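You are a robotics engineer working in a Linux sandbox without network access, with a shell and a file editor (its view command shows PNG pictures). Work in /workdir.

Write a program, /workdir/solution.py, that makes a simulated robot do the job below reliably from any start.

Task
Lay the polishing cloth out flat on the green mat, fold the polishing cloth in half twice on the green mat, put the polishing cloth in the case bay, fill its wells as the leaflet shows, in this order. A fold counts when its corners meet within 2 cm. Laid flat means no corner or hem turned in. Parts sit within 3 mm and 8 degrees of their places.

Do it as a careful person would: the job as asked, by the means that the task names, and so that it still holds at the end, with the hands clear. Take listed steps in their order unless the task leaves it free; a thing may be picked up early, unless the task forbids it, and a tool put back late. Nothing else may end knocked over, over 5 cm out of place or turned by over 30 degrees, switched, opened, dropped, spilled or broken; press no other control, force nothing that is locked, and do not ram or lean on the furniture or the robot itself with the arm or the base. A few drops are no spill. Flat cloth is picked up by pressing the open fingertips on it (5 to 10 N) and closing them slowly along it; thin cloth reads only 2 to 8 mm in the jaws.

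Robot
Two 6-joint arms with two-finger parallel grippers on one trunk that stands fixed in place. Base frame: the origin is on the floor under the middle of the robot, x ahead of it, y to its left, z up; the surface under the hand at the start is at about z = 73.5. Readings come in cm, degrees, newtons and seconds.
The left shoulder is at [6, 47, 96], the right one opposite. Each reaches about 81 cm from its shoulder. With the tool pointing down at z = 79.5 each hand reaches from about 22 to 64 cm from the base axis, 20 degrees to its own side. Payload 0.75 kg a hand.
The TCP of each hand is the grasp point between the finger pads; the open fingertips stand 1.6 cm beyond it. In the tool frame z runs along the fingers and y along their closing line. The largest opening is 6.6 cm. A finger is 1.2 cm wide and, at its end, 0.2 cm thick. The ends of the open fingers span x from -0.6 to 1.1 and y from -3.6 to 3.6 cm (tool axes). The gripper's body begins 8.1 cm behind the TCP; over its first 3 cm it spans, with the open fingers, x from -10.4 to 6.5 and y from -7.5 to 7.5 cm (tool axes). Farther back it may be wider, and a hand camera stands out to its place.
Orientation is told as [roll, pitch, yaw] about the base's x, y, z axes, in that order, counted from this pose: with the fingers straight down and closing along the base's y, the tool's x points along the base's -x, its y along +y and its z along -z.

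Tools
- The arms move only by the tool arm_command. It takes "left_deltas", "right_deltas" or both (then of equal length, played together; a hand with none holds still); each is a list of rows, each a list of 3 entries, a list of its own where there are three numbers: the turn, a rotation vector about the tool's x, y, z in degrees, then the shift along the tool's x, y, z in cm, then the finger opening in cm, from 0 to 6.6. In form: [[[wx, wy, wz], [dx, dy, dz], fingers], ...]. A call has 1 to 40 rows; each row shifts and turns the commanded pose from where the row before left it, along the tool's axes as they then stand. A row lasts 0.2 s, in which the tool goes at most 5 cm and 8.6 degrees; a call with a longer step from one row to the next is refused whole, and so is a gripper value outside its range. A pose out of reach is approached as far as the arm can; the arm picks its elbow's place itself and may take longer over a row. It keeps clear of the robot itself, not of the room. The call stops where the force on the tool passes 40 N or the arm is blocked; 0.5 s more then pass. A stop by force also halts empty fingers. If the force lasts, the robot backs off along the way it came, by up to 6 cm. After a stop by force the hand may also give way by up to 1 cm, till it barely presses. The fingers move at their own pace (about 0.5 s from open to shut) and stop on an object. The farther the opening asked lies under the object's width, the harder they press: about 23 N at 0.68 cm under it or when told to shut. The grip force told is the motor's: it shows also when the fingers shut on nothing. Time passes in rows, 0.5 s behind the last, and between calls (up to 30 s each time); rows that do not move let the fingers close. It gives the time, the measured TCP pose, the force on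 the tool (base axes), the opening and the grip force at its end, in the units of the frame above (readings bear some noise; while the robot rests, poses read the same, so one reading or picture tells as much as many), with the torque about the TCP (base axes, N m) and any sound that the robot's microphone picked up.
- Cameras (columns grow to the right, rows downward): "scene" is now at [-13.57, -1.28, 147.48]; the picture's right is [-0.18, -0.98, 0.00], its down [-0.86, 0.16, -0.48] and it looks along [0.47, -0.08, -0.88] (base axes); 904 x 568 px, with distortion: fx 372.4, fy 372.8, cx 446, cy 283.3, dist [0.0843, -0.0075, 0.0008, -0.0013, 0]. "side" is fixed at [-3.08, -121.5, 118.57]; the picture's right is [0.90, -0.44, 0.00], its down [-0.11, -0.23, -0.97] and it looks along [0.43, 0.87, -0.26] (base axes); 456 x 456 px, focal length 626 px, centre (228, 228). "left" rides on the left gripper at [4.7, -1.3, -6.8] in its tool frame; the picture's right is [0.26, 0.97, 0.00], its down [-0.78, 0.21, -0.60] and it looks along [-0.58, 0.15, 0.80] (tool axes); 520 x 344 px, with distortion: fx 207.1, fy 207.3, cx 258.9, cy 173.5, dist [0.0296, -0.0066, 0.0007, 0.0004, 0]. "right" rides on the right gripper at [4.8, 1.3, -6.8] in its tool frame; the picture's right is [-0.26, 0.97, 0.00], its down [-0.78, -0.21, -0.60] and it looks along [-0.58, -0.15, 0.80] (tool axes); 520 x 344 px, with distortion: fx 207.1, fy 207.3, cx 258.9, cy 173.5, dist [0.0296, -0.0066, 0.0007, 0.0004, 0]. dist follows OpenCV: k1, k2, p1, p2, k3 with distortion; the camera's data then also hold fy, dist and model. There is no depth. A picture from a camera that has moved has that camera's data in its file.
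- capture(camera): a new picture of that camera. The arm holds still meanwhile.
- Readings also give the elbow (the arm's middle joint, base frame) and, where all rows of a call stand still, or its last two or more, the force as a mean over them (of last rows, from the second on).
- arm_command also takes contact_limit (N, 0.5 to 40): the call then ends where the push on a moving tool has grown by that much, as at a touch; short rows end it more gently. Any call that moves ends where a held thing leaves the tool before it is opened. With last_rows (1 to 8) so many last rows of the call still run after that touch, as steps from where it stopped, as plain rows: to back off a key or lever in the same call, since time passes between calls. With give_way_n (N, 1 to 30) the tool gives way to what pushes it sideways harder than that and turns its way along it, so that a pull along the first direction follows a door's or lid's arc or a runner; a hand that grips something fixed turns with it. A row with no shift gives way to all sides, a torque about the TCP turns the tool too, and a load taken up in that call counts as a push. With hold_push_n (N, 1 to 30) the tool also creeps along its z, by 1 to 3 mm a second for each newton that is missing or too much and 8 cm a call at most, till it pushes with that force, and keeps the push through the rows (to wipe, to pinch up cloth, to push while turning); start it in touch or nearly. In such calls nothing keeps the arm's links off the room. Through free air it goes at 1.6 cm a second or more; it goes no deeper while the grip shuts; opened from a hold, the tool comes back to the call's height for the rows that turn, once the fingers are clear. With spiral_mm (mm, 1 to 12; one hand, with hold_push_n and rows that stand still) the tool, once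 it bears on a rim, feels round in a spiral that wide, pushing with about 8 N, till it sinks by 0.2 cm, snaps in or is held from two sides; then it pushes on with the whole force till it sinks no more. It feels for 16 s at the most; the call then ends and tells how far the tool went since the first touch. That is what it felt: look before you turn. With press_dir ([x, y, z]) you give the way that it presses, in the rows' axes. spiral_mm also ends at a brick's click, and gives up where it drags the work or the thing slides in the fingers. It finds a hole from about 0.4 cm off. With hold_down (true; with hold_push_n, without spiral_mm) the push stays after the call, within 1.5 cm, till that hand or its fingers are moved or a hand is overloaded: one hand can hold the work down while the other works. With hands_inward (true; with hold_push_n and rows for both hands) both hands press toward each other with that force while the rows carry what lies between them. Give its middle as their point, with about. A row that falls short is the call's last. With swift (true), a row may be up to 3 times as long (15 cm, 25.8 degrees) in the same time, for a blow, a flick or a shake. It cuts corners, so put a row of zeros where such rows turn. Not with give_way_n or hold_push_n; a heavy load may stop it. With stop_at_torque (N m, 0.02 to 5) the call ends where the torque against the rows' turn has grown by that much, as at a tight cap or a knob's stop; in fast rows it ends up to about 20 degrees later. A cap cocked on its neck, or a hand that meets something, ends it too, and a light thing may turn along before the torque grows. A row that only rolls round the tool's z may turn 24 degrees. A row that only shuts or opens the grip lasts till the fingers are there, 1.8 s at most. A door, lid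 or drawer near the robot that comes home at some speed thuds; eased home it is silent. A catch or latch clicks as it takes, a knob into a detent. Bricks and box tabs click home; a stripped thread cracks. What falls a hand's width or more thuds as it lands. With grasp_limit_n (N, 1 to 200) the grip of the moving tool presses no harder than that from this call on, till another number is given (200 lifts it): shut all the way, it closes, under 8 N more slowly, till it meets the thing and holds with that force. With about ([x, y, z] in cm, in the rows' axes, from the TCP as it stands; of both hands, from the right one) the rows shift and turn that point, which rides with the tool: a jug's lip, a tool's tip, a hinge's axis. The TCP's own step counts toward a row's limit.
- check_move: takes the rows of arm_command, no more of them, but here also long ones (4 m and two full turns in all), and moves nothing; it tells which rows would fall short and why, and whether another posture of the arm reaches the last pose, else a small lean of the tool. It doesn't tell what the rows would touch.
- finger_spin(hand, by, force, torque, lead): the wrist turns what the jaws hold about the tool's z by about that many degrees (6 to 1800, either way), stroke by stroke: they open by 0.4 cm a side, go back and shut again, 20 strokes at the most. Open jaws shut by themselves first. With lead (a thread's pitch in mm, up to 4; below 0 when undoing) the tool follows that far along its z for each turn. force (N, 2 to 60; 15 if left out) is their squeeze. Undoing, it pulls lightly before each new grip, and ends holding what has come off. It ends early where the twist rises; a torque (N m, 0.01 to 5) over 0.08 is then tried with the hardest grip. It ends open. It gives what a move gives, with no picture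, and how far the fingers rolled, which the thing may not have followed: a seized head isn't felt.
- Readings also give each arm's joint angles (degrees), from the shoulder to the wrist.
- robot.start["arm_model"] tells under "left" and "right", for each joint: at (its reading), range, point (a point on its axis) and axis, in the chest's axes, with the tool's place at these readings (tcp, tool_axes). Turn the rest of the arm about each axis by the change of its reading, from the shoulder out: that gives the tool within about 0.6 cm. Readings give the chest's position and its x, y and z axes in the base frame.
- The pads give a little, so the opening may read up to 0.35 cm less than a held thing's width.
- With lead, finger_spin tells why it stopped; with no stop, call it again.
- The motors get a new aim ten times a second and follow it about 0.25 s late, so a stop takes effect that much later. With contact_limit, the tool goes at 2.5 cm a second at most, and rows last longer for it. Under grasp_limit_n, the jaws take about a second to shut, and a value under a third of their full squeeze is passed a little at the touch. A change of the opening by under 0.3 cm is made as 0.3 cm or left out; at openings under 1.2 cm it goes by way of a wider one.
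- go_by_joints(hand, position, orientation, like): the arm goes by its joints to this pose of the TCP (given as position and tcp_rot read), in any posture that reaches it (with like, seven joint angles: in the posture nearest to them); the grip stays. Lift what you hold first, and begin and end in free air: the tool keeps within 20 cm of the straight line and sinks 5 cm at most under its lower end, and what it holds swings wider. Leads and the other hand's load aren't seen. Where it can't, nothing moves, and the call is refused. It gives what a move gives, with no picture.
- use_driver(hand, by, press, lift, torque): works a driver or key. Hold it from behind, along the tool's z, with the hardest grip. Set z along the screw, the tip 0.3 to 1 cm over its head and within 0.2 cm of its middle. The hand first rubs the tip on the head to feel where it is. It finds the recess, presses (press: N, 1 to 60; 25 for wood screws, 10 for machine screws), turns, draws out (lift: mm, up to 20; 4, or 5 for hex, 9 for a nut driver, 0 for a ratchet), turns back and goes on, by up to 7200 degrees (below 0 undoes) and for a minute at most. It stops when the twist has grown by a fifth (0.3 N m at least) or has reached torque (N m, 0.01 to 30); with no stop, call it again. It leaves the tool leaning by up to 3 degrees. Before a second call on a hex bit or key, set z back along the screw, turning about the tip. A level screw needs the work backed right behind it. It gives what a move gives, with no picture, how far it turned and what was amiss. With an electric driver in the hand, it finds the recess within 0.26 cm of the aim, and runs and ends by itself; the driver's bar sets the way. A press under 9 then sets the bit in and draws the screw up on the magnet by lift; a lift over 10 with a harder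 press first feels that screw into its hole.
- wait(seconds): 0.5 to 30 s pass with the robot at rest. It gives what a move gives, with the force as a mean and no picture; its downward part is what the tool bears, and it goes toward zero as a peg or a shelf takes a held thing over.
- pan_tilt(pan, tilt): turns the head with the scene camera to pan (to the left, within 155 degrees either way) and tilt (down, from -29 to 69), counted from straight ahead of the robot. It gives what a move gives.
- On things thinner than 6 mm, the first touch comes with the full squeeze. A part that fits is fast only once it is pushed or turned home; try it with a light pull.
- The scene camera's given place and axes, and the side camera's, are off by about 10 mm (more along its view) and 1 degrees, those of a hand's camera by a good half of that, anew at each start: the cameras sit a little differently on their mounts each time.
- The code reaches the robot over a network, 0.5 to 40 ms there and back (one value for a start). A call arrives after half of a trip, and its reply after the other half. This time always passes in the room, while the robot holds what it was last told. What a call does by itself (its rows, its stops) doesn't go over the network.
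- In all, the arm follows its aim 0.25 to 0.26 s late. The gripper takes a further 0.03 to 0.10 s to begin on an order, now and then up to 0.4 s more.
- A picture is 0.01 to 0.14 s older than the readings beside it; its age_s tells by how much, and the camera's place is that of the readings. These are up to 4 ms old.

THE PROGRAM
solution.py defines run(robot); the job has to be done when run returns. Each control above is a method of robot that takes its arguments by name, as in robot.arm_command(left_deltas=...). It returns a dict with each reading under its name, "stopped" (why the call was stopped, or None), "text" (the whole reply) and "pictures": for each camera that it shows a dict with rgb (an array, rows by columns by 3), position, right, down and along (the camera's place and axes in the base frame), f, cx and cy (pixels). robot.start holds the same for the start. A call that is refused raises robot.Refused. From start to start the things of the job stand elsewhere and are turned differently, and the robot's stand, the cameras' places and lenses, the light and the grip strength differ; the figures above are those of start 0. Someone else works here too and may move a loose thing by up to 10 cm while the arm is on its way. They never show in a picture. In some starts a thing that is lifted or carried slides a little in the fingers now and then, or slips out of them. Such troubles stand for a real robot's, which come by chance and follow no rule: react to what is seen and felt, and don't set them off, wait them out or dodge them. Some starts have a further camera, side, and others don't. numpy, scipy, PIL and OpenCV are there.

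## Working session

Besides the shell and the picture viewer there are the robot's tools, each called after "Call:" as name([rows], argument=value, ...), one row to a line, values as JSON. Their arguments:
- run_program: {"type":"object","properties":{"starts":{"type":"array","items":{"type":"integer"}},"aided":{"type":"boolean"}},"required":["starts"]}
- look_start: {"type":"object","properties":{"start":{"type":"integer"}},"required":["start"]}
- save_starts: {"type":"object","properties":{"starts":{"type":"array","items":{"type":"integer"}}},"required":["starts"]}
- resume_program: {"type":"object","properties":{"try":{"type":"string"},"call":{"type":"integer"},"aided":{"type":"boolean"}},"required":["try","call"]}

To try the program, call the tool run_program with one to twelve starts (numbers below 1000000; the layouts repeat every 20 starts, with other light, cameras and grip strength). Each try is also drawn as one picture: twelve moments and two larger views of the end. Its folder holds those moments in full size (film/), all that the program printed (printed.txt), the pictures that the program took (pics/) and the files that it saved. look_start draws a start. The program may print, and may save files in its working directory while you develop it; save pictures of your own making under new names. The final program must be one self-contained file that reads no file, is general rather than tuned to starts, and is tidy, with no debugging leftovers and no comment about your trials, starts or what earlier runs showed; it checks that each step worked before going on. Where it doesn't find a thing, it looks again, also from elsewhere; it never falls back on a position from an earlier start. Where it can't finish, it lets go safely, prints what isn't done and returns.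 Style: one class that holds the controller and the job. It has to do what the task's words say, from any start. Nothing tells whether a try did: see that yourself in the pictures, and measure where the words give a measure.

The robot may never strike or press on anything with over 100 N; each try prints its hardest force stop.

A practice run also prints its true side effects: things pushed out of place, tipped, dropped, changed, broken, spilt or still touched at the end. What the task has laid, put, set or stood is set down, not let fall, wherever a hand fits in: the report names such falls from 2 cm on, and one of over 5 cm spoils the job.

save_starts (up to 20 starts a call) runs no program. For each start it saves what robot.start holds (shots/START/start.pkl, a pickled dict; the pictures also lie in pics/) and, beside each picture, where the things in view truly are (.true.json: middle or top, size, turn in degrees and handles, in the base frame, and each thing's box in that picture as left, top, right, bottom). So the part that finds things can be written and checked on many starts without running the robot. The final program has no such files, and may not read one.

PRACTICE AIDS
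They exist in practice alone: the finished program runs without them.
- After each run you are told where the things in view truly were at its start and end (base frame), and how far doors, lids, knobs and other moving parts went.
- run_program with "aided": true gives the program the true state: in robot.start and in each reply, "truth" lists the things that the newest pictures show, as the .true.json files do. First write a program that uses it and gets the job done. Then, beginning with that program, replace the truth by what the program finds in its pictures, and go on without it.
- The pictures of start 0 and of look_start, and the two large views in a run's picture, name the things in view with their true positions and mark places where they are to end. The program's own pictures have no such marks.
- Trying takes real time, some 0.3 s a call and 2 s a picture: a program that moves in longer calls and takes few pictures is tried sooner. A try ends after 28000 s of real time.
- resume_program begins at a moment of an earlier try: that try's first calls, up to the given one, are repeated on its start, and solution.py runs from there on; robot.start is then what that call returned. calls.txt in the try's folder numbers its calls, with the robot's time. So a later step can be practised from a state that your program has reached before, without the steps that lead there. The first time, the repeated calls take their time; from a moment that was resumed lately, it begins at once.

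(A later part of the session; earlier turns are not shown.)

View /workdir/tmp/m.png

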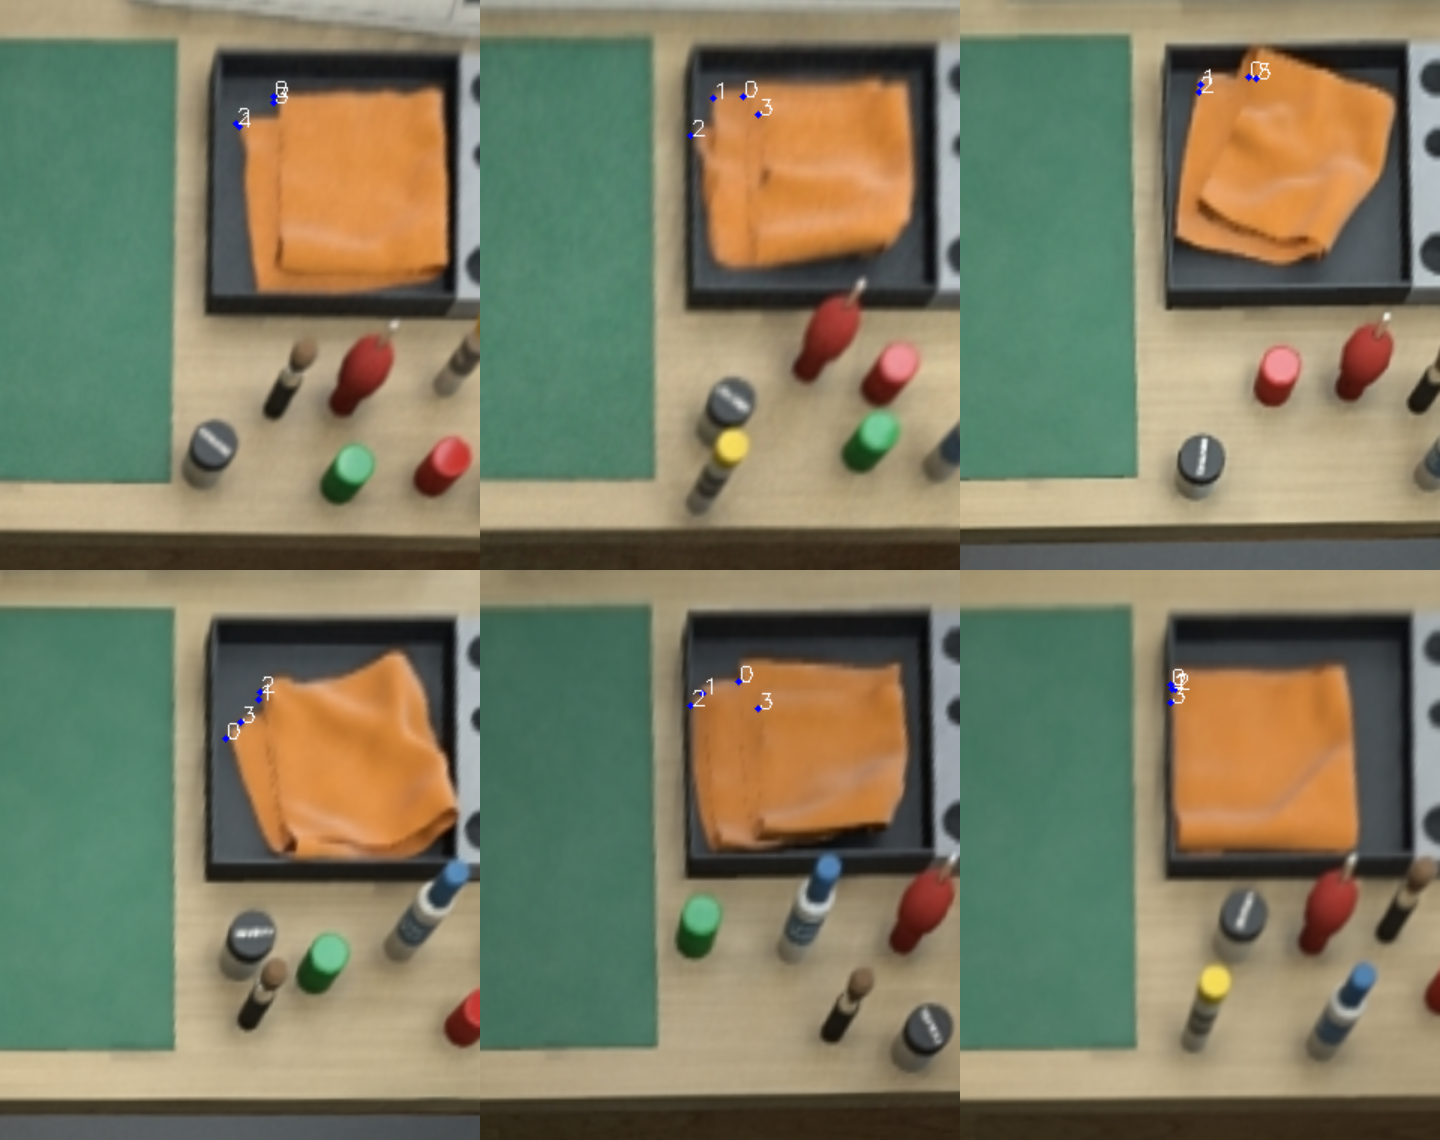

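```bash
cd /workdir && wc -l src/*.py && cat src/00_head.py src/10_arms.py
```

```text
   164 src/00_head.py
   277 src/10_arms.py
   234 src/20_cams.py
   120 src/30_cloth_sight.py
   192 src/40_cloth_hand.py
   251 src/45_flat.py
   272 src/50_fold.py
   241 src/60_parts_sight.py
   159 src/70_parts.py
    58 src/90_job.py
  1968 total
"""Lay out and fold a polishing cloth, put it in its case and fill the case's wells.

Lengths are in cm and angles in degrees, in the robot's base frame. A pose is
(point, axes) of the middle between the fingertips, where it truly is.
"""
import re
from itertools import permutations

import cv2
import numpy as np
from scipy.optimize import least_squares
from scipy.spatial.transform import Rotation

HANDS = ("left", "right")
SIDE = {"left": 1, "right": -1}
OTHER = {"left": "right", "right": "left"}
UP = np.array([0.0, 0.0, 1.0])
TOOL_DOWN = np.diag([-1.0, 1.0, -1.0])
TIP = np.array([0.4, 0.0, 1.6])     # the fingertips, from the TCP in tool axes
UPPER_ARM, FOREARM, HAND = 30.6, 30.0, 20.0
TRUNK_X = 23.5                      # near the table the hands keep this far ahead of the robot's middle
OPEN = 6.6
BODY = np.array([                   # boxes round the gripper, in tool axes from the fingertips
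    [[-3.4, -7.5, -10.1], [2.6, 7.5, -6.6]],
    [[-10.8, -2.5, -14.6], [2.6, 2.5, -9.7]],
    [[2.6, -3.5, -11.0], [6.3, 3.5, -7.9]],
    [[-4.5, -4.5, -23.0], [4.5, 4.5, -10.0]]])
BODY_CORNERS = np.array([[box[i, 0], box[j, 1], box[k, 2]] for box in BODY for i, j, k in np.ndindex(2, 2, 2)])

TABLE_Z = 73.5
MAT_Z = 73.7
TRAVEL_Z = 88.0                     # fingertips at this height clear all that stands on the table
TABLE_EDGE, TABLE_END = 24.0, 38.0  # from the mat's middle toward the robot, and to the left
MAT = 37.0                          # side of the green mat
CLOTH = 30.0                        # side of the cloth
CASE_Z = 75.7                       # top of the case's block of wells
FLOOR_Z = 73.9                      # floor of the wells and the bay
WELL_DEPTH = 1.68                   # below the chamfer
BAY = np.array([0.0, 5.0, 0.0])     # the bay's middle, in the case's axes

# The parts in the leaflet's order. well: x, y and radius in the case's axes; grip: the fingertips' height
# over the foot; bands: (bottom, top, radius, colour) from the foot up; rings: (height, radius, half the arc)
# of the edges that the camera of the holding hand sees.
PARTS = {
    "dust blower": {
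        "well": (7.2, -12.1, 1.27), "grip": 3.5,
        "bands": ((0, 3.4, 1.2, "red"), (3.4, 5.7, 1.8, "red"), (5.7, 8.8, 0.3, None)),
        "rings": ((0, 1.18, 40), (6.8, 0.33, 110), (8.8, 0.17, 180))},
    "lens spray": {
        "well": (7.2, -7.1, 1.47), "grip": 3.6,
        "bands": ((0, 2.8, 1.4, None), (2.8, 6.4, 1.4, "cool"), (6.4, 8.8, 0.9, "blue")),
        "rings": ((0, 1.4, 70), (2.37, 1.41, 70), (5.0, 1.41, 60), (6.26, 0.94, 80), (8.8, 0.8, 180))},
    "dusting brush": {
        "well": (1.82, -12.1, 1.02), "grip": 2.8,
        "bands": ((0, 4.0, 0.95, "dark"), (4.0, 5.3, 0.8, None), (5.3, 7.2, 0.95, "brown")),
        "rings": ((0, 0.95, 70), (4.1, 0.8, 70), (5.3, 0.74, 70), (7.2, 0.68, 180))},
    "swab tube": {
        "well": (1.82, -7.1, 1.17), "grip": 4.2,
        "bands": ((0, 2.2, 1.1, None), (2.2, 4.9, 1.1, "dark"), (4.9, 6.5, 1.1, None), (6.5, 7.6, 1.15, "yellow")),
        "rings": ((0, 1.1, 70), (2.53, 1.11, 70), (5.1, 1.11, 60), (6.35, 1.16, 60), (7.55, 1.17, 180))},
    "grease pot": {
        "well": (-2.58, -9.6, 1.88), "grip": 2.1,
        "bands": ((0, 2.6, 1.78, None), (2.6, 3.6, 1.85, "slate")),
        "rings": ((0, 1.8, 60), (2.6, 1.86, 60), (3.6, 1.85, 180))},
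    "green filter": {
        "well": (-7.2, -12.1, 1.69), "grip": 1.9,
        "bands": ((0, 3.2, 1.6, "green"),), "rings": ((0, 1.6, 60), (3.2, 1.6, 180))},
    "red filter": {
        "well": (-7.2, -7.1, 1.69), "grip": 1.9,
        "bands": ((0, 3.2, 1.6, "red"),), "rings": ((0, 1.6, 60), (3.2, 1.6, 180))}}


def vec(*values):
    return np.array(values, float)


def norm(v):
    return np.linalg.norm(v, axis=-1)


def unit(v):
    return v / np.maximum(norm(v), 1e-9)[..., None]


def turn(rotvec):
    return Rotation.from_rotvec(rotvec, degrees=True).as_matrix()


def rotvec(matrix):
    return Rotation.from_matrix(matrix).as_rotvec(degrees=True)


def heading(v):
    return np.degrees(np.arctan2(v[1], v[0]))


def toward(angle):
    return vec(np.cos(np.radians(angle)), np.sin(np.radians(angle)), 0)


def wrap(angle, period=360.0):
    return (angle + period / 2) % period - period / 2


def above(value, limit, width):
    """A soft test: 0 well under the limit, 1 well over it."""
    return np.clip((value - limit) / width + 0.5, 0, 1)


def at_height(point, z):
    return vec(point[0], point[1], z)


def grid(half_x, half_y, step):
    """Level offsets round the origin."""
    x, y = np.meshgrid(*(np.arange(-half, half + step / 2, step) for half in (half_x, half_y)))
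    return np.stack([x.ravel(), y.ravel(), np.zeros(x.size)], -1)


def yaw_of(axes):
    """The yaw of a tool once it is stood upright the shortest way."""
    upright = turn(unit(np.cross(axes[:, 2], -UP)) * lean_of(axes)) @ axes
    return heading(-upright[:, 0])


def lean_of(axes):
    return np.degrees(np.arccos(np.clip(-axes[2, 2], -1, 1)))


def tool_axes(yaw, lean=0.0):
    """Fingers down, leaning forward along yaw, closing level and across it."""
    return turn(UP * yaw) @ turn(vec(0, -lean, 0)) @ TOOL_DOWN


class Job:
    """The controller and the job."""

    def __init__(self, robot):
        self.robot = robot
        self.reading = robot.start
        self.shoulder = {h: np.add(robot.start["arm_model"][h]["point"][1], robot.start["chest position"])
                         for h in HANDS}
        self.command = {h: self.read_tcp(h) for h in HANDS}
        self.opening = {h: OPEN for h in HANDS}
        self.arm_errors = {h: [] for h in HANDS}
        self.told_mount, self.mount = {}, {}
        for h in HANDS:
            camera = self.camera_of(robot.start["pictures"][h])
            point, axes = self.command[h]
            self.told_mount[h] = (axes.T @ (camera["at"] - point) - TIP, axes.T @ camera["axes"])
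            self.mount[h] = self.told_mount[h]
        self.gains = {name: np.ones(3) for name in HANDS + ("scene",)}
        self.head_error = np.zeros(6)
        self.mat, self.mat_axes = None, np.eye(3)
        self.grip_turn = {h: 0 for h in HANDS}
        self.grip_doubt = {h: np.inf for h in HANDS}
        self.let_go_at, self.tried, self.layered = [], [], False
        self.line, self.fold_heading = None, 0
        self.held, self.lean = None, 0
        self.case, self.case_axes = None, np.eye(3)
        self.places = {}
        self.seated = []
        self.done = []

    # ------------------------------------------------------------------ arms

    def read_tcp(self, hand):
        angles = self.reading[hand + "_tcp_rot"]
        axes = Rotation.from_euler("xyz", angles, degrees=True).as_matrix() @ TOOL_DOWN
        return np.array(self.reading[hand + "_position"], float), axes

    def arm_plane(self, hand, point, axes):
        """The turn into the arm's upright plane, and a key for how near two postures are."""
        wrist = point - HAND * axes[:, 2]
        return turn(UP * heading(wrist - self.shoulder[hand])), np.r_[point, wrist]

    def arm_error(self, hand, point, axes):
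        """Shift and turn from a read pose to the true one, smoothed over all sightings but the last."""
        if not self.arm_errors[hand]:
            return np.zeros(3), np.eye(3)
        plane, key = self.arm_plane(hand, point, axes)
        keys, errors = (np.array(column) for column in zip(*self.arm_errors[hand][-40:]))

        def likeness(a):
            return 4 + np.exp(-(norm(a - keys) / 45) ** 2) + 0.05 * np.exp(-(norm(a - keys) / 20) ** 2)

        noise = np.diag([0.1] * (len(keys) - 1) + [0.001])
        error = likeness(key) @ np.linalg.solve(likeness(keys[:, None]) + noise, errors)
        return plane @ error[:3], turn(plane @ error[3:])

    def note_arm_error(self, hand, read, true):
        plane, key = self.arm_plane(hand, *read)
        error = np.r_[plane.T @ (true[0] - read[0]), plane.T @ rotvec(true[1] @ read[1].T)]
        self.arm_errors[hand].append((key, error))

    def true_pose(self, hand, point, axes):
        shift, rotation = self.arm_error(hand, point, axes)
        return point + shift, rotation @ axes

    def tcp_for(self, hand, point, axes):
        read = point, axes
        for _ in range(3):
            shift, rotation = self.arm_error(hand, *read)
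            read = point - shift, rotation.T @ axes
        return read[0] - read[1] @ TIP, read[1]

    def pose(self, hand):
        """Where the fingertips are."""
        point, axes = self.read_tcp(hand)
        return self.true_pose(hand, point + axes @ TIP, axes)

    def aim(self, hand):
        """Where the fingertips are told to be."""
        point, axes = self.command[hand]
        return self.true_pose(hand, point + axes @ TIP, axes)

    def reaches(self, hand, point, axes, margin=2.4):
        """Whether the arm gets there, margin within its limits and with the gripper's body over the table."""
        if max(point[2], MAT_Z) + (BODY_CORNERS @ axes[2]).min() < MAT_Z + 0.3:
            return False
        shift, rotation = self.arm_error(hand, point, axes)
        point, axes = point - shift, rotation.T @ axes
        wrist = point - axes @ TIP - HAND * axes[:, 2] - self.shoulder[hand]
        span, out = norm(wrist), norm(wrist[:2])
        if not 16 < span < UPPER_ARM + FOREARM - margin or (point[0] < TRUNK_X and point[2] < TABLE_Z + 9):
            return False
        rise = np.arctan2(out, wrist[2]) - np.arccos((UPPER_ARM ** 2 + span ** 2 - FOREARM ** 2)
                                                     / (2 * UPPER_ARM * span))
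        elbow = UPPER_ARM * (toward(heading(wrist)) * np.sin(rise) + UP * np.cos(rise))
        forearm = unit(wrist - elbow)
        bent_down = np.cross(forearm, axes[:, 2]) @ toward(heading(wrist) + 90)
        return np.degrees(rise) < 81.3 - margin and bent_down > 0.3 and forearm @ axes[:, 2] > -0.5

    @staticmethod
    def gripper_boxes(opening):
        fingers = np.array([[[-half, opening / 2, top], [half, opening / 2 + thick, top + 1.65]]
                            for half, thick, top in ((1.1, 0.9, -1.65), (1.6, 1.6, -3.3), (2.1, 2.3, -4.95), (2.6, 3, -6.6))])
        return np.concatenate([BODY, fingers])

    def off_gripper(self, points, pose, opening):
        """How far each of the points is from a gripper in this pose."""
        boxes, local = self.gripper_boxes(opening), (points - pose[0]) @ pose[1]
        local[:, 1] = np.abs(local[:, 1])
        return norm(np.maximum(np.maximum(boxes[:, :1] - local, local - boxes[:, 1:]), 0)).min(0)

    def clearance(self, point, axes, opening=OPEN, ignore=()):
        """How far the gripper stays from the parts and, unless it works on one of them (ignore), the case."""
        balls = [np.r_[foot + axis * z, radius] for name, (foot, axis) in self.places.items() if name not in ignore
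                 for low, high, radius, _ in PARTS[name]["bands"] for z in np.linspace(low + radius / 3, high - radius / 3, 3)]
        if self.case is not None and not ignore:
            balls += [np.r_[self.in_case(x, 14, CASE_Z - 0.8), 1] for x in np.arange(-9, 9.1, 1.2)]
        if not balls:
            return np.inf
        balls = np.array(balls)
        return (self.off_gripper(balls[:, :3], (point, axes), opening) - balls[:, 3]).min()

    def hands_apart(self, left, right):
        """How far the two grippers stay from each other in these poses."""
        shares = np.stack(np.meshgrid(*[np.linspace(0, 1, 5)] * 3), -1).reshape(-1, 1, 3)
        points = (BODY[:, 0] + shares * (BODY[:, 1] - BODY[:, 0])).reshape(-1, 3)
        return min(self.off_gripper(a[0] + points @ a[1].T, b, 4).min() for a, b in ((left, right), (right, left)))

    def bearing(self, hand, point):
        return heading(point - self.shoulder[hand])

    def leaning(self, hand, point, yaw=None, wish=0):
        """Tool axes with this yaw that lean away from the shoulder as near to the wish as the reach allows; or None.

        High over the table they lean a little more, since a stretched arm reads its friction as a great force.
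        """
        out = self.bearing(hand, point)

        def axes(lean):
            return turn(toward(out - 90) * lean) @ tool_axes(out if yaw is None else yaw)

        for lean in np.r_[np.arange(wish, 85, 2), np.arange(wish - 2, -1, -2)]:
            if self.reaches(hand, point, axes(lean)):
                for _ in range(int(np.clip(point[2] - MAT_Z - 4, 0, 5))):
                    lean += 2 * (not self.reaches(hand, point, axes(lean), 5) and self.reaches(hand, point, axes(lean + 2)))
                return axes(lean)
        return None

    @staticmethod
    def rows_between(start, end, step):
        """Rows that lead the hands together from start to end; each is {hand: (TCP point, axes, opening)}."""
        turns = {h: rotvec(start[h][1].T @ end[h][1]) for h in end}
        count = max(max(norm(end[h][0] - start[h][0]) / step, norm(turns[h]) / 8.3) for h in end)
        count = max(1, int(np.ceil(count)))
        return [{h: (start[h][0] + (end[h][0] - start[h][0]) * f, start[h][1] @ turn(turns[h] * f), end[h][2]) for h in end}
                for f in np.arange(1, count + 1) / count]

    def present_row(self, hands):
        return {h: self.command[h] + (self.opening[h],) for h in hands}

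    def route(self, ways, step=4.0):
        """Rows through the waypoints; each is {hand: (point, axes, opening)}, with None for no change."""
        rows = [self.present_row([h for way in ways for h in way])]
        for way in ways:
            goal = dict(rows[-1])
            for h, (point, axes, opening) in way.items():
                pose = goal[h][:2] if point is None else self.tcp_for(h, point, axes)
                goal[h] = pose + (goal[h][2] if opening is None else opening,)
            rows += self.rows_between(rows[-1], goal, step)
        return rows[1:]

    def holds(self, hand):
        return self.opening[hand] == 0 and self.reading[hand + "_opening"] > 0.05

    def play(self, rows, **options):
        """Send the rows; False if the robot stopped on the way.

        It also stops for its own friction, and where fingertips leave cloth that they only pressed on;
        then the rows are taken up again.
        """
        holding, false_stops = list(filter(self.holds, HANDS)), 0
        while rows:
            passed = [self.present_row(rows[0])] + rows[:40]
            deltas = {h + "_deltas": [[rotvec(a[h][1].T @ b[h][1]).tolist(), (a[h][1].T @ (b[h][0] - a[h][0])).tolist(),
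                                       float(b[h][2])] for a, b in zip(passed, passed[1:])] for h in rows[0]}
            lags = {h: self.command[h][0] - self.read_tcp(h)[0] for h in rows[0]}
            self.reading = self.robot.arm_command(**deltas, **options)
            stop = self.reading["stopped"] or "".join(line for line in self.reading["text"].splitlines() if "short by" in line)
            found = re.search(r"row (\d+)", stop)
            last = min(int(found.group(1)) if found else 40, len(passed) - 1)
            for h, (point, axes, self.opening[h]) in passed[last].items():
                self.command[h] = (point, axes)
            if "now the measured one" in stop:
                self.command = {h: self.read_tcp(h) for h in HANDS}
            elif stop:
                for h in lags:
                    self.place_command(h, [row[h] for row in passed[:last + 1]], h + " hand out of reach" in stop, lags[h])
            rows = rows[last:]
            if stop:
                false_stops += 1
                harmless = "left the tool" in stop or ("passed its limit" in stop and self.way_is_free(passed[last]))
                if not harmless or false_stops > 6 or not all(map(self.holds, holding)):
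                    return False
                rows = self.rows_between(self.present_row(lags), passed[last], 1.2) + rows
        return True

    def way_is_free(self, row):
        """Whether the hands touch nothing, with this row leading through the air or up from the table."""
        poses = {h: self.pose(h) for h in HANDS}
        rises = {h: row[h][0][2] - self.read_tcp(h)[0][2] for h in row}
        return (not self.held and self.hands_apart(*poses.values()) > 1
                and all((rise > 0.5 or poses[h][0][2] + min(rise, 0) > MAT_Z + 4)
                        and self.clearance(*poses[h], self.opening[h]) > 0.5 for h, rise in rises.items()))

    def place_command(self, hand, passed, short, lag):
        """After a stop the command lies on the rows' line, as far as the tool got, unless the arm fell short."""
        point, axes = self.read_tcp(hand)
        best = np.inf
        for a, b in zip(passed, passed[1:]):
            for f in np.linspace(0, 1, 11):
                pose = (a[0] + (b[0] - a[0]) * f, a[1] @ turn(rotvec(a[1].T @ b[1]) * f))
                miss = norm(pose[0] - point) + 0.05 * norm(rotvec(pose[1].T @ axes))
                if miss < best:
                    best, self.command[hand] = miss, pose
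        if best > 2.5 or short:
            self.command[hand] = (point + lag, axes)

    def move(self, hand, point, axes=None, opening=None, step=4.0, rest=0, **options):
        axes = self.aim(hand)[1] if axes is None else axes
        ways = [{hand: (point, axes, opening)}] + [{hand: (None, None, None)}] * rest
        return self.play(self.route(ways, step), **options)

    def steer(self, goals, **options):
        """One step to {hand: (point, axes)} that also makes up for how far the hand trails."""
        way = {}
        for h, (point, axes) in goals.items():
            (at, turned), (aim, aimed) = self.pose(h), self.aim(h)
            lag, twist = aim - at, rotvec(aimed @ turned.T)
            way[h] = (point + lag / max(1, norm(lag) / 2.5), turn(twist / max(1, norm(twist) / 7)) @ axes, None)
        return self.play(self.route([way], 1.5), **options)

    def station(self, hand, point=None, axes=None):
        """A pose, by default the present aim, as (point, yaw, least lean) with the yaw as the wrist counts it."""
        if point is None:
            point, axes = self.aim(hand)
        out = self.bearing(hand, point)
        return point, out + wrap(yaw_of(axes) - out), lean_of(axes)

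    def ways_along(self, stations, step=4.6):
        """Waypoints through a list of {hand: station} that lean as the reach needs; None if out of reach."""
        ways = []
        for start, end in zip(stations, stations[1:]):
            count = int(max(max(norm(end[h][0] - start[h][0]) / step, abs(end[h][1] - start[h][1]) / 24) for h in end)) + 1
            for f in np.arange(1, count + 1) / count:
                ways.append({})
                for h in end:
                    point, yaw, least = (u + (v - u) * f for u, v in zip(start[h], end[h]))
                    ways[-1][h] = (point, self.leaning(h, point, yaw, least), None)
                    if ways[-1][h][1] is None:
                        return None
        return ways

    def room_along(self, stations):
        """The least clearance on the way through these stations; far below zero if they are out of reach."""
        ways = self.ways_along(stations[:1] + stations)
        return -99 if ways is None else min(self.clearance(*way[h][:2], 3) for way in ways for h in way)

    def carry(self, stations, step=2.5, **options):
        """Take the hands together from where they are through a list of {hand: station}."""
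        ways = self.ways_along([{h: self.station(h) for h in stations[0]}] + stations, step)
        return ways is not None and self.play(self.route(ways, 4.95), **options)

    def approach(self, poses, opening):
        """Go over everything on the table to {hand: (point, axes)}."""
        start = {h: self.station(h) for h in poses}
        end = {h: self.station(h, *poses[h]) for h in poses}
        stations = [start]
        if any(norm((end[h][0] - start[h][0])[:2]) > 6 or abs(end[h][1] - start[h][1]) > 30 for h in poses):
            stations += [{h: (at_height(p, max(p[2], TRAVEL_Z)), yaw, lean) for h, (p, yaw, lean) in place.items()}
                         for place in (start, end)]
        ways = (self.ways_along(stations) or []) + [{h: poses[h] + (None,) for h in poses}]
        ways = [{h: way[h][:2] + (opening,) for h in way} for way in ways]
        return self.play(self.route(ways + [{h: (None, None, None) for h in poses}], 4.8))

    def grip(self, openings, **options):
        """Work the fingers through {hand: openings} with the arms still."""
        count = max(len(o) for o in openings.values())
        return self.play([{h: self.command[h] + (o[min(i, len(o) - 1)],) for h, o in openings.items()}
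                          for i in range(count)], **options)

    def parking(self, hand):
        return self.shoulder[hand] + vec(18, 0, 8), tool_axes(-10 * SIDE[hand])

    def park(self, *hands):
        """Raise the hands, then draw them back beside the shoulders."""
        hands, opening = hands or HANDS, None if self.held else OPEN
        if "left" in hands and self.hands_apart(*map(self.pose, HANDS)) < 5:
            self.move("left", self.aim("left")[0] + vec(0, 12, 3))
        if not self.approach({h: self.parking(h) for h in hands}, opening):
            for h in 2 * hands:
                point = self.pose(h)[0]
                self.move(h, point + UP * 2 - toward(self.bearing(h, point)) * 6 * (point[2] > TABLE_Z + 1.5))
                self.approach({h: self.parking(h)}, opening)
        for h in hands:
            if norm(self.pose(h)[0] - self.aim(h)[0]) > 2:
                self.command[h] = self.read_tcp(h)
                self.approach({h: self.parking(h)}, opening)
```

```bash
cd /workdir && cat src/20_cams.py src/30_cloth_sight.py
```

```text
    # --------------------------------------------------------------- cameras

    @staticmethod
    def camera_of(picture):
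        u, _, v = np.linalg.svd(np.array([picture["right"], picture["down"], picture["along"]], float).T)
        lens = np.array([[picture["f"], 0, picture["cx"]], [0, picture.get("fy", picture["f"]), picture["cy"]],
                         [0, 0, 1.0]])
        return {"at": np.array(picture["position"], float), "axes": u @ v, "lens": lens,
                "dist": np.array(picture.get("dist", np.zeros(5)), float),
                "rgb": np.asarray(picture["rgb"], np.float32)}

    @staticmethod
    def moved(camera, change):
        return dict(camera, at=camera["at"] + change[:3], axes=turn(change[3:6]) @ camera["axes"])

    @staticmethod
    def project(camera, points):
        local = (points - camera["at"]) @ camera["axes"]
        depth = np.maximum(local[..., 2], 1e-3)
        x, y = local[..., 0] / depth, local[..., 1] / depth
        k1, k2, p1, p2 = camera["dist"][:4]
        r2 = np.minimum(x * x + y * y, 4)
        scale = 1 + k1 * r2 + k2 * r2 * r2
        plane = np.stack([x * scale + 2 * p1 * x * y + p2 * (r2 + 2 * x * x),
                          y * scale + 2 * p2 * x * y + p1 * (r2 + 2 * y * y)], -1)
        return plane * np.diag(camera["lens"])[:2] + camera["lens"][:2, 2]

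    @staticmethod
    def on_plane(camera, pixels, z):
        flat = cv2.undistortPoints(np.array(pixels, float).reshape(-1, 1, 2), camera["lens"], camera["dist"])
        rays = np.c_[flat[:, 0], np.ones(len(flat))] @ camera["axes"].T
        return camera["at"] + rays * ((z - camera["at"][2]) / rays[:, 2])[:, None]

    @staticmethod
    def sample(image, pixels):
        pixels = np.clip(pixels, -9, 9999).astype(np.float32)
        return cv2.remap(image, pixels[..., 0], pixels[..., 1], cv2.INTER_LINEAR, borderValue=0)

    @staticmethod
    def chroma(rgb):
        """Log ratios of red and of blue to green."""
        log = np.log(rgb + 4)
        return log[..., 0] - log[..., 1], log[..., 2] - log[..., 1]

    def look(self, name):
        """A new picture with the best known pose of its camera."""
        camera = self.camera_of(self.robot.capture(camera=name)["pictures"][name])
        camera["rgb"] *= self.gains[name].astype(np.float32)
        camera["name"] = name
        if name == "scene":
            return self.moved(camera, self.head_error)
        offset, axes = self.told_mount[name]
        tool = camera["axes"] @ axes.T
        camera["read"] = (camera["at"] - tool @ offset, tool)
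        return self.mounted(camera, self.true_pose(name, *camera["read"]))

    def mounted(self, camera, pose):
        offset, axes = self.mount[camera["name"]]
        return dict(camera, at=pose[0] + pose[1] @ offset, axes=pose[1] @ axes)

    def pose_behind(self, camera):
        """The pose of the hand that carries this camera."""
        offset, axes = self.mount[camera["name"]]
        tool = camera["axes"] @ axes.T
        return camera["at"] - tool @ offset, tool

    def edge_hits(self, camera, points, outward, width, strength):
        """Search across model edges, width pixels to each side.

        strength(inside, outside) rates the colours on both sides of a place.
        Gives the best pixels, the edges' normals in the picture and the ratings.
        """
        pixels = self.project(camera, points)
        normals = unit(self.project(camera, points + outward * 1e-2) - pixels)
        steps = np.arange(-width - 2, width + 2.01, 0.25)
        lines = pixels[:, None] + normals[:, None] * steps[None, :, None]
        colours = self.sample(cv2.GaussianBlur(camera["rgb"], (0, 0), 0.7), lines)
        rating = strength(colours[:, :-16], colours[:, 16:]) * (colours.sum(-1).min(1) > 0)[:, None]
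        peak = rating * np.abs(colours[:, 11:-5] - colours[:, 5:-11]).sum(-1)
        rows, best = np.arange(len(points)), peak.argmax(1)
        return lines[rows, best + 8], normals, rating[rows, best]

    def fit_camera(self, camera, edges, widths, spread):
        """Correct a camera's pose on known edges: a list of (points, along, outward, strength).

        spread tells how far each of the six numbers may be off, 0 for none.
        Gives the change, and for each point whether it was seen in its place.
        """
        points, along = (np.concatenate([edge[i] for edge in edges]) for i in (0, 1))
        change, seen = np.zeros(6), np.zeros(len(points), bool)
        for width in widths:
            guess = self.moved(camera, change)
            found = [self.edge_hits(guess, p, out, width, strength) for p, _, out, strength in edges]
            hits, _, rating = (np.concatenate(column) for column in zip(*found))
            good = rating > 0
            if good.sum() < 12:
                return change, np.zeros(len(points), bool)
            tangent = unit(self.project(guess, points + along * 1e-2) - self.project(guess, points))
            across = tangent[:, ::-1] * vec(1, -1)

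            def misses(x):
                return ((self.project(self.moved(camera, x), points) - hits) * across).sum(1)

            def costs(x, scale):
                off = misses(x * spread)[good] / max(scale, 0.5)
                return np.r_[np.sign(off) * np.sqrt(np.log1p(off ** 2)), x / 2]

            for scale in (width / 3, width / 8):
                change = spread * least_squares(costs, change / np.maximum(spread, 1e-9), args=(scale,), max_nfev=15).x
            seen = good & (np.abs(misses(change)) < 1.2)
        return change, seen

    # ----------------------------------------------------------- calibration

    @staticmethod
    def finger_edges(opening):
        """Points on the fingertips' outline as the hand's camera sees it, with tangents and normals."""
        points, along, outward = [], [], []
        for side in (1, -1):
            front, back = vec(0.486, opening / 2, 0), vec(-0.486, opening / 2 - 0.01, -0.02)
            rim = front + vec(0, 0.19, 0)
            for a, b, out in ((front, back, vec(0, -1, 0)), (rim, rim + vec(0.62, 1.27, -3), vec(1, 0, 0.2)),
                              (back, back + vec(-1.09, 0.31, -3), vec(-0.3, -1, 0))):
                mirror = vec(1, side, 1)
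                points += [(a + (b - a) * f) * mirror for f in np.linspace(0.15, 0.85, 8)]
                along += [(b - a) * mirror] * 8
                outward += [out * mirror] * 8
        return np.array(points), np.array(along), np.array(outward)

    def calibrate_mount(self, camera):
        """Find where a hand's camera sits from its view of the open fingers."""
        hand = camera["name"]
        view = dict(camera, at=self.told_mount[hand][0], axes=self.told_mount[hand][1])
        points, along, outward = self.finger_edges(self.reading[hand + "_opening"])
        normals = unit(self.project(view, points + outward * 1e-2) - self.project(view, points))
        light = cv2.GaussianBlur(np.log(view["rgb"][..., 1] + 25), (0, 0), 2)
        axis = np.arange(-2.2, 2.21, 0.17)
        shifts = np.stack(np.meshgrid(axis, axis, axis), -1).reshape(-1, 3)
        pixels = self.project(view, points[None] - shifts[:, None])
        contrast = self.sample(light, pixels + 3 * normals) - self.sample(light, pixels - 3 * normals)
        view["at"] = view["at"] + shifts[np.clip(contrast, 0, 0.6).mean(1).argmax()]

        def brighter(inside, outside):
            return 1.0 * (outside[..., 1] > 1.25 * inside[..., 1] + 4)

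        change, seen = self.fit_camera(view, [(points, along, outward, brighter)], (6, 3, 2),
                                       vec(1, 1, 1, 0.2, 0.2, 0.2))
        if seen.mean() < 0.7:
            return False
        view = self.moved(view, change)
        self.mount[hand] = (view["at"], view["axes"])
        return True

    def on_mat(self, x, y, z=MAT_Z):
        return at_height(self.mat + self.mat_axes @ vec(x, y, 0), z)

    def mat_edges(self):
        def green_to_wood(inside, outside):
            red, blue = self.chroma(outside)
            return 1.0 * ((self.chroma(inside)[0] < -0.22) & (inside[..., 1] > 35) & (red > -0.14) & (red < 0.26)
                          & (blue < -0.06) & (outside[..., 0] > 1.35 * inside[..., 0]))

        edges = []
        for angle in (0, 90, 180, 270):
            out, along = self.mat_axes @ toward(angle), self.mat_axes @ toward(angle + 90)
            points = self.mat + out * MAT / 2 + along * np.linspace(-17.5, 17.5, 30)[:, None]
            edges.append((points, np.tile(along, (30, 1)), np.tile(out, (30, 1)), green_to_wood))
        return edges

    def fit_to_mat(self, camera, widths, spread):
        """The change that puts the camera right by the mat's edges, or None if too few show."""
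        change, seen = self.fit_camera(camera, self.mat_edges(), widths, spread)
        sides = np.sort(seen.reshape(4, -1).sum(1))
        return change if sides[1] >= 7 and sides.sum() >= 45 else None

    def balance_colours(self, camera):
        """Set a camera's gains so that the mat has its known colour."""
        grid = np.array([[self.on_mat(x, y) for x in range(-16, 17, 2)] for y in range(-16, 17, 2)])
        colours = self.sample(camera["rgb"], self.project(camera, grid)).reshape(-1, 3)
        colours = colours[(self.chroma(colours)[0] < -0.25) & (colours[:, 1] > 55)]
        if len(colours) > 30:
            gains = vec(71, 114, 94) / np.median(colours, 0)
            self.gains[camera["name"]] = self.gains[camera["name"]] * gains / gains[1]

    def find_mat(self, camera):
        red, _ = self.chroma(cv2.GaussianBlur(camera["rgb"], (0, 0), 1.2))
        green = (red < -0.27) & (camera["rgb"][..., 1] > camera["rgb"][..., 2]) & (camera["rgb"][..., 1] > 45)
        green = cv2.morphologyEx(green.astype(np.uint8), cv2.MORPH_OPEN, np.ones((3, 3), np.uint8))
        outlines = cv2.findContours(green, cv2.RETR_EXTERNAL, cv2.CHAIN_APPROX_NONE)[0]
        for outline in sorted(outlines, key=cv2.contourArea, reverse=True)[:3]:
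            points = self.on_plane(camera, outline[:, 0], MAT_Z)[:, :2].astype(np.float32)
            centre, size, angle = cv2.minAreaRect(points)
            if max(abs(s - MAT) for s in size) < 4:
                self.mat, self.mat_axes = at_height(centre, MAT_Z), turn(UP * wrap(angle, 90))
                return True
        return False

    def calibrate_head(self):
        """Find the mat and set the scene camera right by it."""
        for pan, tilt in ((0, 48), (15, 44), (-15, 52)):
            self.reading = self.robot.pan_tilt(pan=pan, tilt=tilt)
            camera = self.look("scene")
            if self.find_mat(camera):
                change = self.fit_to_mat(camera, (6, 3, 2), vec(1, 1, 1, 0.7, 0.7, 1.5))
                if change is not None:
                    self.head_error = change
                    self.balance_colours(self.moved(camera, change))
                    return True
        return False

    def calibrate_arm(self, hand):
        """Look at the mat from two places to learn the camera's mount and the arm's error."""
        side = SIDE[hand]
        mounted = False
        for x, y, z, yaw in ((-12, 9, 25, -30), (3, 15, 25, -90), (-13, 12, 20, -60), (-8, 14, 30, -45)):
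            point = self.on_mat(x, y * side, TABLE_Z + z)
            axes = self.leaning(hand, point, yaw * side)
            if axes is None:
                continue
            self.move(hand, point, axes, OPEN, 4.8, rest=2)
            camera = self.look(hand)
            mounted = mounted or self.calibrate_mount(camera)
            camera = self.mounted(camera, self.true_pose(hand, *camera["read"]))
            change = self.fit_to_mat(camera, (26, 12, 5, 2), vec(1, 1, 0.7, 3, 3, 3)) if mounted else None
            if change is not None:
                camera = self.moved(camera, change)
                self.note_arm_error(hand, camera["read"], self.pose_behind(camera))
                if len(self.arm_errors[hand]) == 1:
                    self.balance_colours(camera)
                else:
                    break
        self.park(hand)
        return bool(self.arm_errors[hand])


    # ------------------------------------------------------ seeing the cloth

    def behind_fingers(self, camera):
        """The pixels of a hand's picture that its fingers cover."""
        point, axes = self.pose_behind(camera)
        gap = self.reading[camera["name"] + "_opening"] / 2
        shape = np.array([[x, gap + y, z] for xs, ys, z in (((-0.6, 0.6), (-0.1, 0.3), 0.1), ((-2.4, 1.7), (0, 2.4), -5))
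                          for x in xs for y in ys])
        covered = np.zeros(camera["rgb"].shape[:2], np.uint8)
        for side in (1, -1):
            pixels = self.project(camera, point + (shape * vec(1, side, 1)) @ axes.T)
            cv2.fillConvexPoly(covered, cv2.convexHull(np.clip(pixels, -999, 1999).astype(np.int32)), 1)
        return covered

    def cloth_outline(self, camera, centre=None, z=MAT_Z + 0.1):
        """The cloth's outline from above, anticlockwise in steps of 0.2, and which of it is in plain view.

        With a centre, only the part near it. None if no cloth shows.
        """
        if centre is None:
            cell, (x, y) = 0.125, np.meshgrid(np.arange(-30, 32, 0.125), np.arange(-24, 52, 0.125))
        else:
            middle = (centre - self.mat) @ self.mat_axes
            cell, (x, y) = 0.06, np.meshgrid(*(middle[i] + np.arange(-11, 11, 0.06) for i in (0, 1)))
        ground = np.stack([x, y, np.full_like(x, z - MAT_Z)], -1) @ self.mat_axes.T + self.mat
        pixels = self.project(camera, ground)
        rgb = cv2.GaussianBlur(self.sample(camera["rgb"], pixels), (0, 0), 1)
        plain = 1 - (self.behind_fingers(camera) if camera["name"] in HANDS else 0 * camera["rgb"][..., 0])
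        plain = (self.sample(plain.astype(np.float32), pixels) > 0.99).astype(np.uint8)
        red, blue = self.chroma(rgb)
        over_mat = np.maximum(abs(x), abs(y)) < MAT / 2 - 0.6
        mask = np.where(over_mat, (red > 0.06) & (rgb[..., 0] > 35), (red > 0.29) & (red - blue > 0.62)) & plain
        mask = cv2.morphologyEx(mask, cv2.MORPH_CLOSE, np.ones((5, 5), np.uint8))
        outlines = cv2.findContours(mask, cv2.RETR_EXTERNAL, cv2.CHAIN_APPROX_NONE)[0]
        outline = max(outlines, key=cv2.contourArea, default=None)
        if outline is None or cv2.contourArea(outline) * cell ** 2 < (60 if centre is None else 6):
            return None
        if cv2.contourArea(outline, oriented=True) < 0:
            outline = outline[::-1]
        cells = outline[:, 0, 1], outline[:, 0, 0]
        plain = cv2.erode(plain, np.ones((7, 7), np.uint8), borderValue=0)[cells]
        points = sum(np.roll(ground[cells], shift, 0) for shift in (-2, -1, 0, 1, 2)) / 5
        length = np.r_[0, np.cumsum(norm(np.roll(points, -1, 0) - points))]
        stations = np.arange(0, length[-1], 0.2)
        points = np.stack([np.interp(stations, length[:-1], points[:, i]) for i in range(3)], -1)
        return points, np.interp(stations, length[:-1], plain) > 0.9

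    @staticmethod
    def corners_of(outline):
        """The outline's corners: tip, inward heading, angle, blunt (tip to outline) and both straight runs."""
        points, plain = outline
        ahead, behind = (unit(np.roll(points, shift, 0) - points) for shift in (-12, 12))
        sharp = np.where(np.cross(ahead, behind)[:, 2] > 0, (ahead * behind).sum(1), -1)
        peaks = sharp >= np.max([np.roll(sharp, shift) for shift in range(-10, 11)], 0)
        corners = []
        for i in np.flatnonzero(peaks & (sharp > -0.75) & plain):
            lines = []
            for way in (1, -1):
                run = (i + way * np.arange(4, 160)) % len(points)
                near = points[run[:15]][plain[run[:15]]]
                if len(near) < 7:
                    break
                along = np.linalg.svd(near - near.mean(0))[2][0]
                along = along * np.sign(along @ (near[-1] - near[0]))
                off = np.abs(np.cross(along, points[run] - near.mean(0))[:, 2])
                bent = np.flatnonzero(off > 0.25 + 0.016 * np.arange(len(run)))
                lines.append((near.mean(0), along, 0.2 * (4 + (bent[0] if len(bent) else len(run)))))
            if len(lines) < 2 or lines[0][1] @ lines[1][1] < -0.95:
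                continue
            (a, u, run_ahead), (b, v, run_behind) = lines
            tip = a + u * np.cross(b - a, v)[2] / np.cross(u, v)[2] if u @ v < 0.95 else points[i] - u
            blunt = norm(points - tip).min()
            corners.append({"tip": tip if blunt < 0.8 else points[i], "yaw": heading(u + v), "blunt": blunt,
                            "angle": np.degrees(np.arccos(u @ v)), "runs": (run_ahead, run_behind)})
        return corners

    @staticmethod
    def corner_doubt(corner):
        """How unlike a true corner of the cloth this is; under 1 it is a good one."""
        return (abs(corner["angle"] - 88) / 25 + max(0, corner["blunt"] - 0.3) / 0.4
                + max(0, 6 - min(corner["runs"])) / 4 + max(0, 12 - max(corner["runs"])) / 20)

    def see_cloth(self):
        """The cloth's outline, corners (the best first), area and enclosing box; None if it does not show."""
        self.park()
        outline = self.cloth_outline(self.look("scene"))
        if outline is None:
            return None
        flat = outline[0][:, :2].astype(np.float32)
        box = cv2.minAreaRect(flat)
        return {"outline": outline[0], "corners": sorted(self.corners_of(outline), key=self.corner_doubt),
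                "area": cv2.contourArea(flat), "sides": sorted(box[1]),
                "box": np.array([at_height(p, MAT_Z) for p in cv2.boxPoints(box)])}

    def box_corner(self, sight, way):
        """The cloth's corner that lies farthest along the heading way; its doubt is high if it is amiss."""
        ideal = max(sight["box"], key=lambda p: p @ toward(way))
        corner = min(sight["corners"], key=lambda c: norm(c["tip"] - ideal), default=None)
        if corner is None or norm(corner["tip"] - ideal) > 4:
            return {"tip": ideal, "yaw": way + 180, "blunt": 4, "angle": 90, "runs": (0, 0)}
        return corner

    def overhang(self, sight):
        return np.abs((sight["outline"] - self.mat) @ self.mat_axes)[:, :2].max() - MAT / 2

    def corner_from_hand(self, hand, corner):
        """The same corner as the hand's camera shows it, or None if the cloth's edge is not there."""
        outline = self.cloth_outline(self.look_placed(hand), corner["tip"])
        if outline is None:
            return None

        def unlike(other):
            return norm(other["tip"] - corner["tip"]) / 3 + abs(wrap(other["yaw"] - corner["yaw"])) / 60

        best = min(self.corners_of(outline), key=unlike, default=None)
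        if best and unlike(best) < 1.3:
            return best
        near = outline[0][outline[1] & (norm(outline[0] - corner["tip"]) < 2)]
        return dict(corner, tip=near[(near @ toward(corner["yaw"])).argmin()]) if len(near) else None
```

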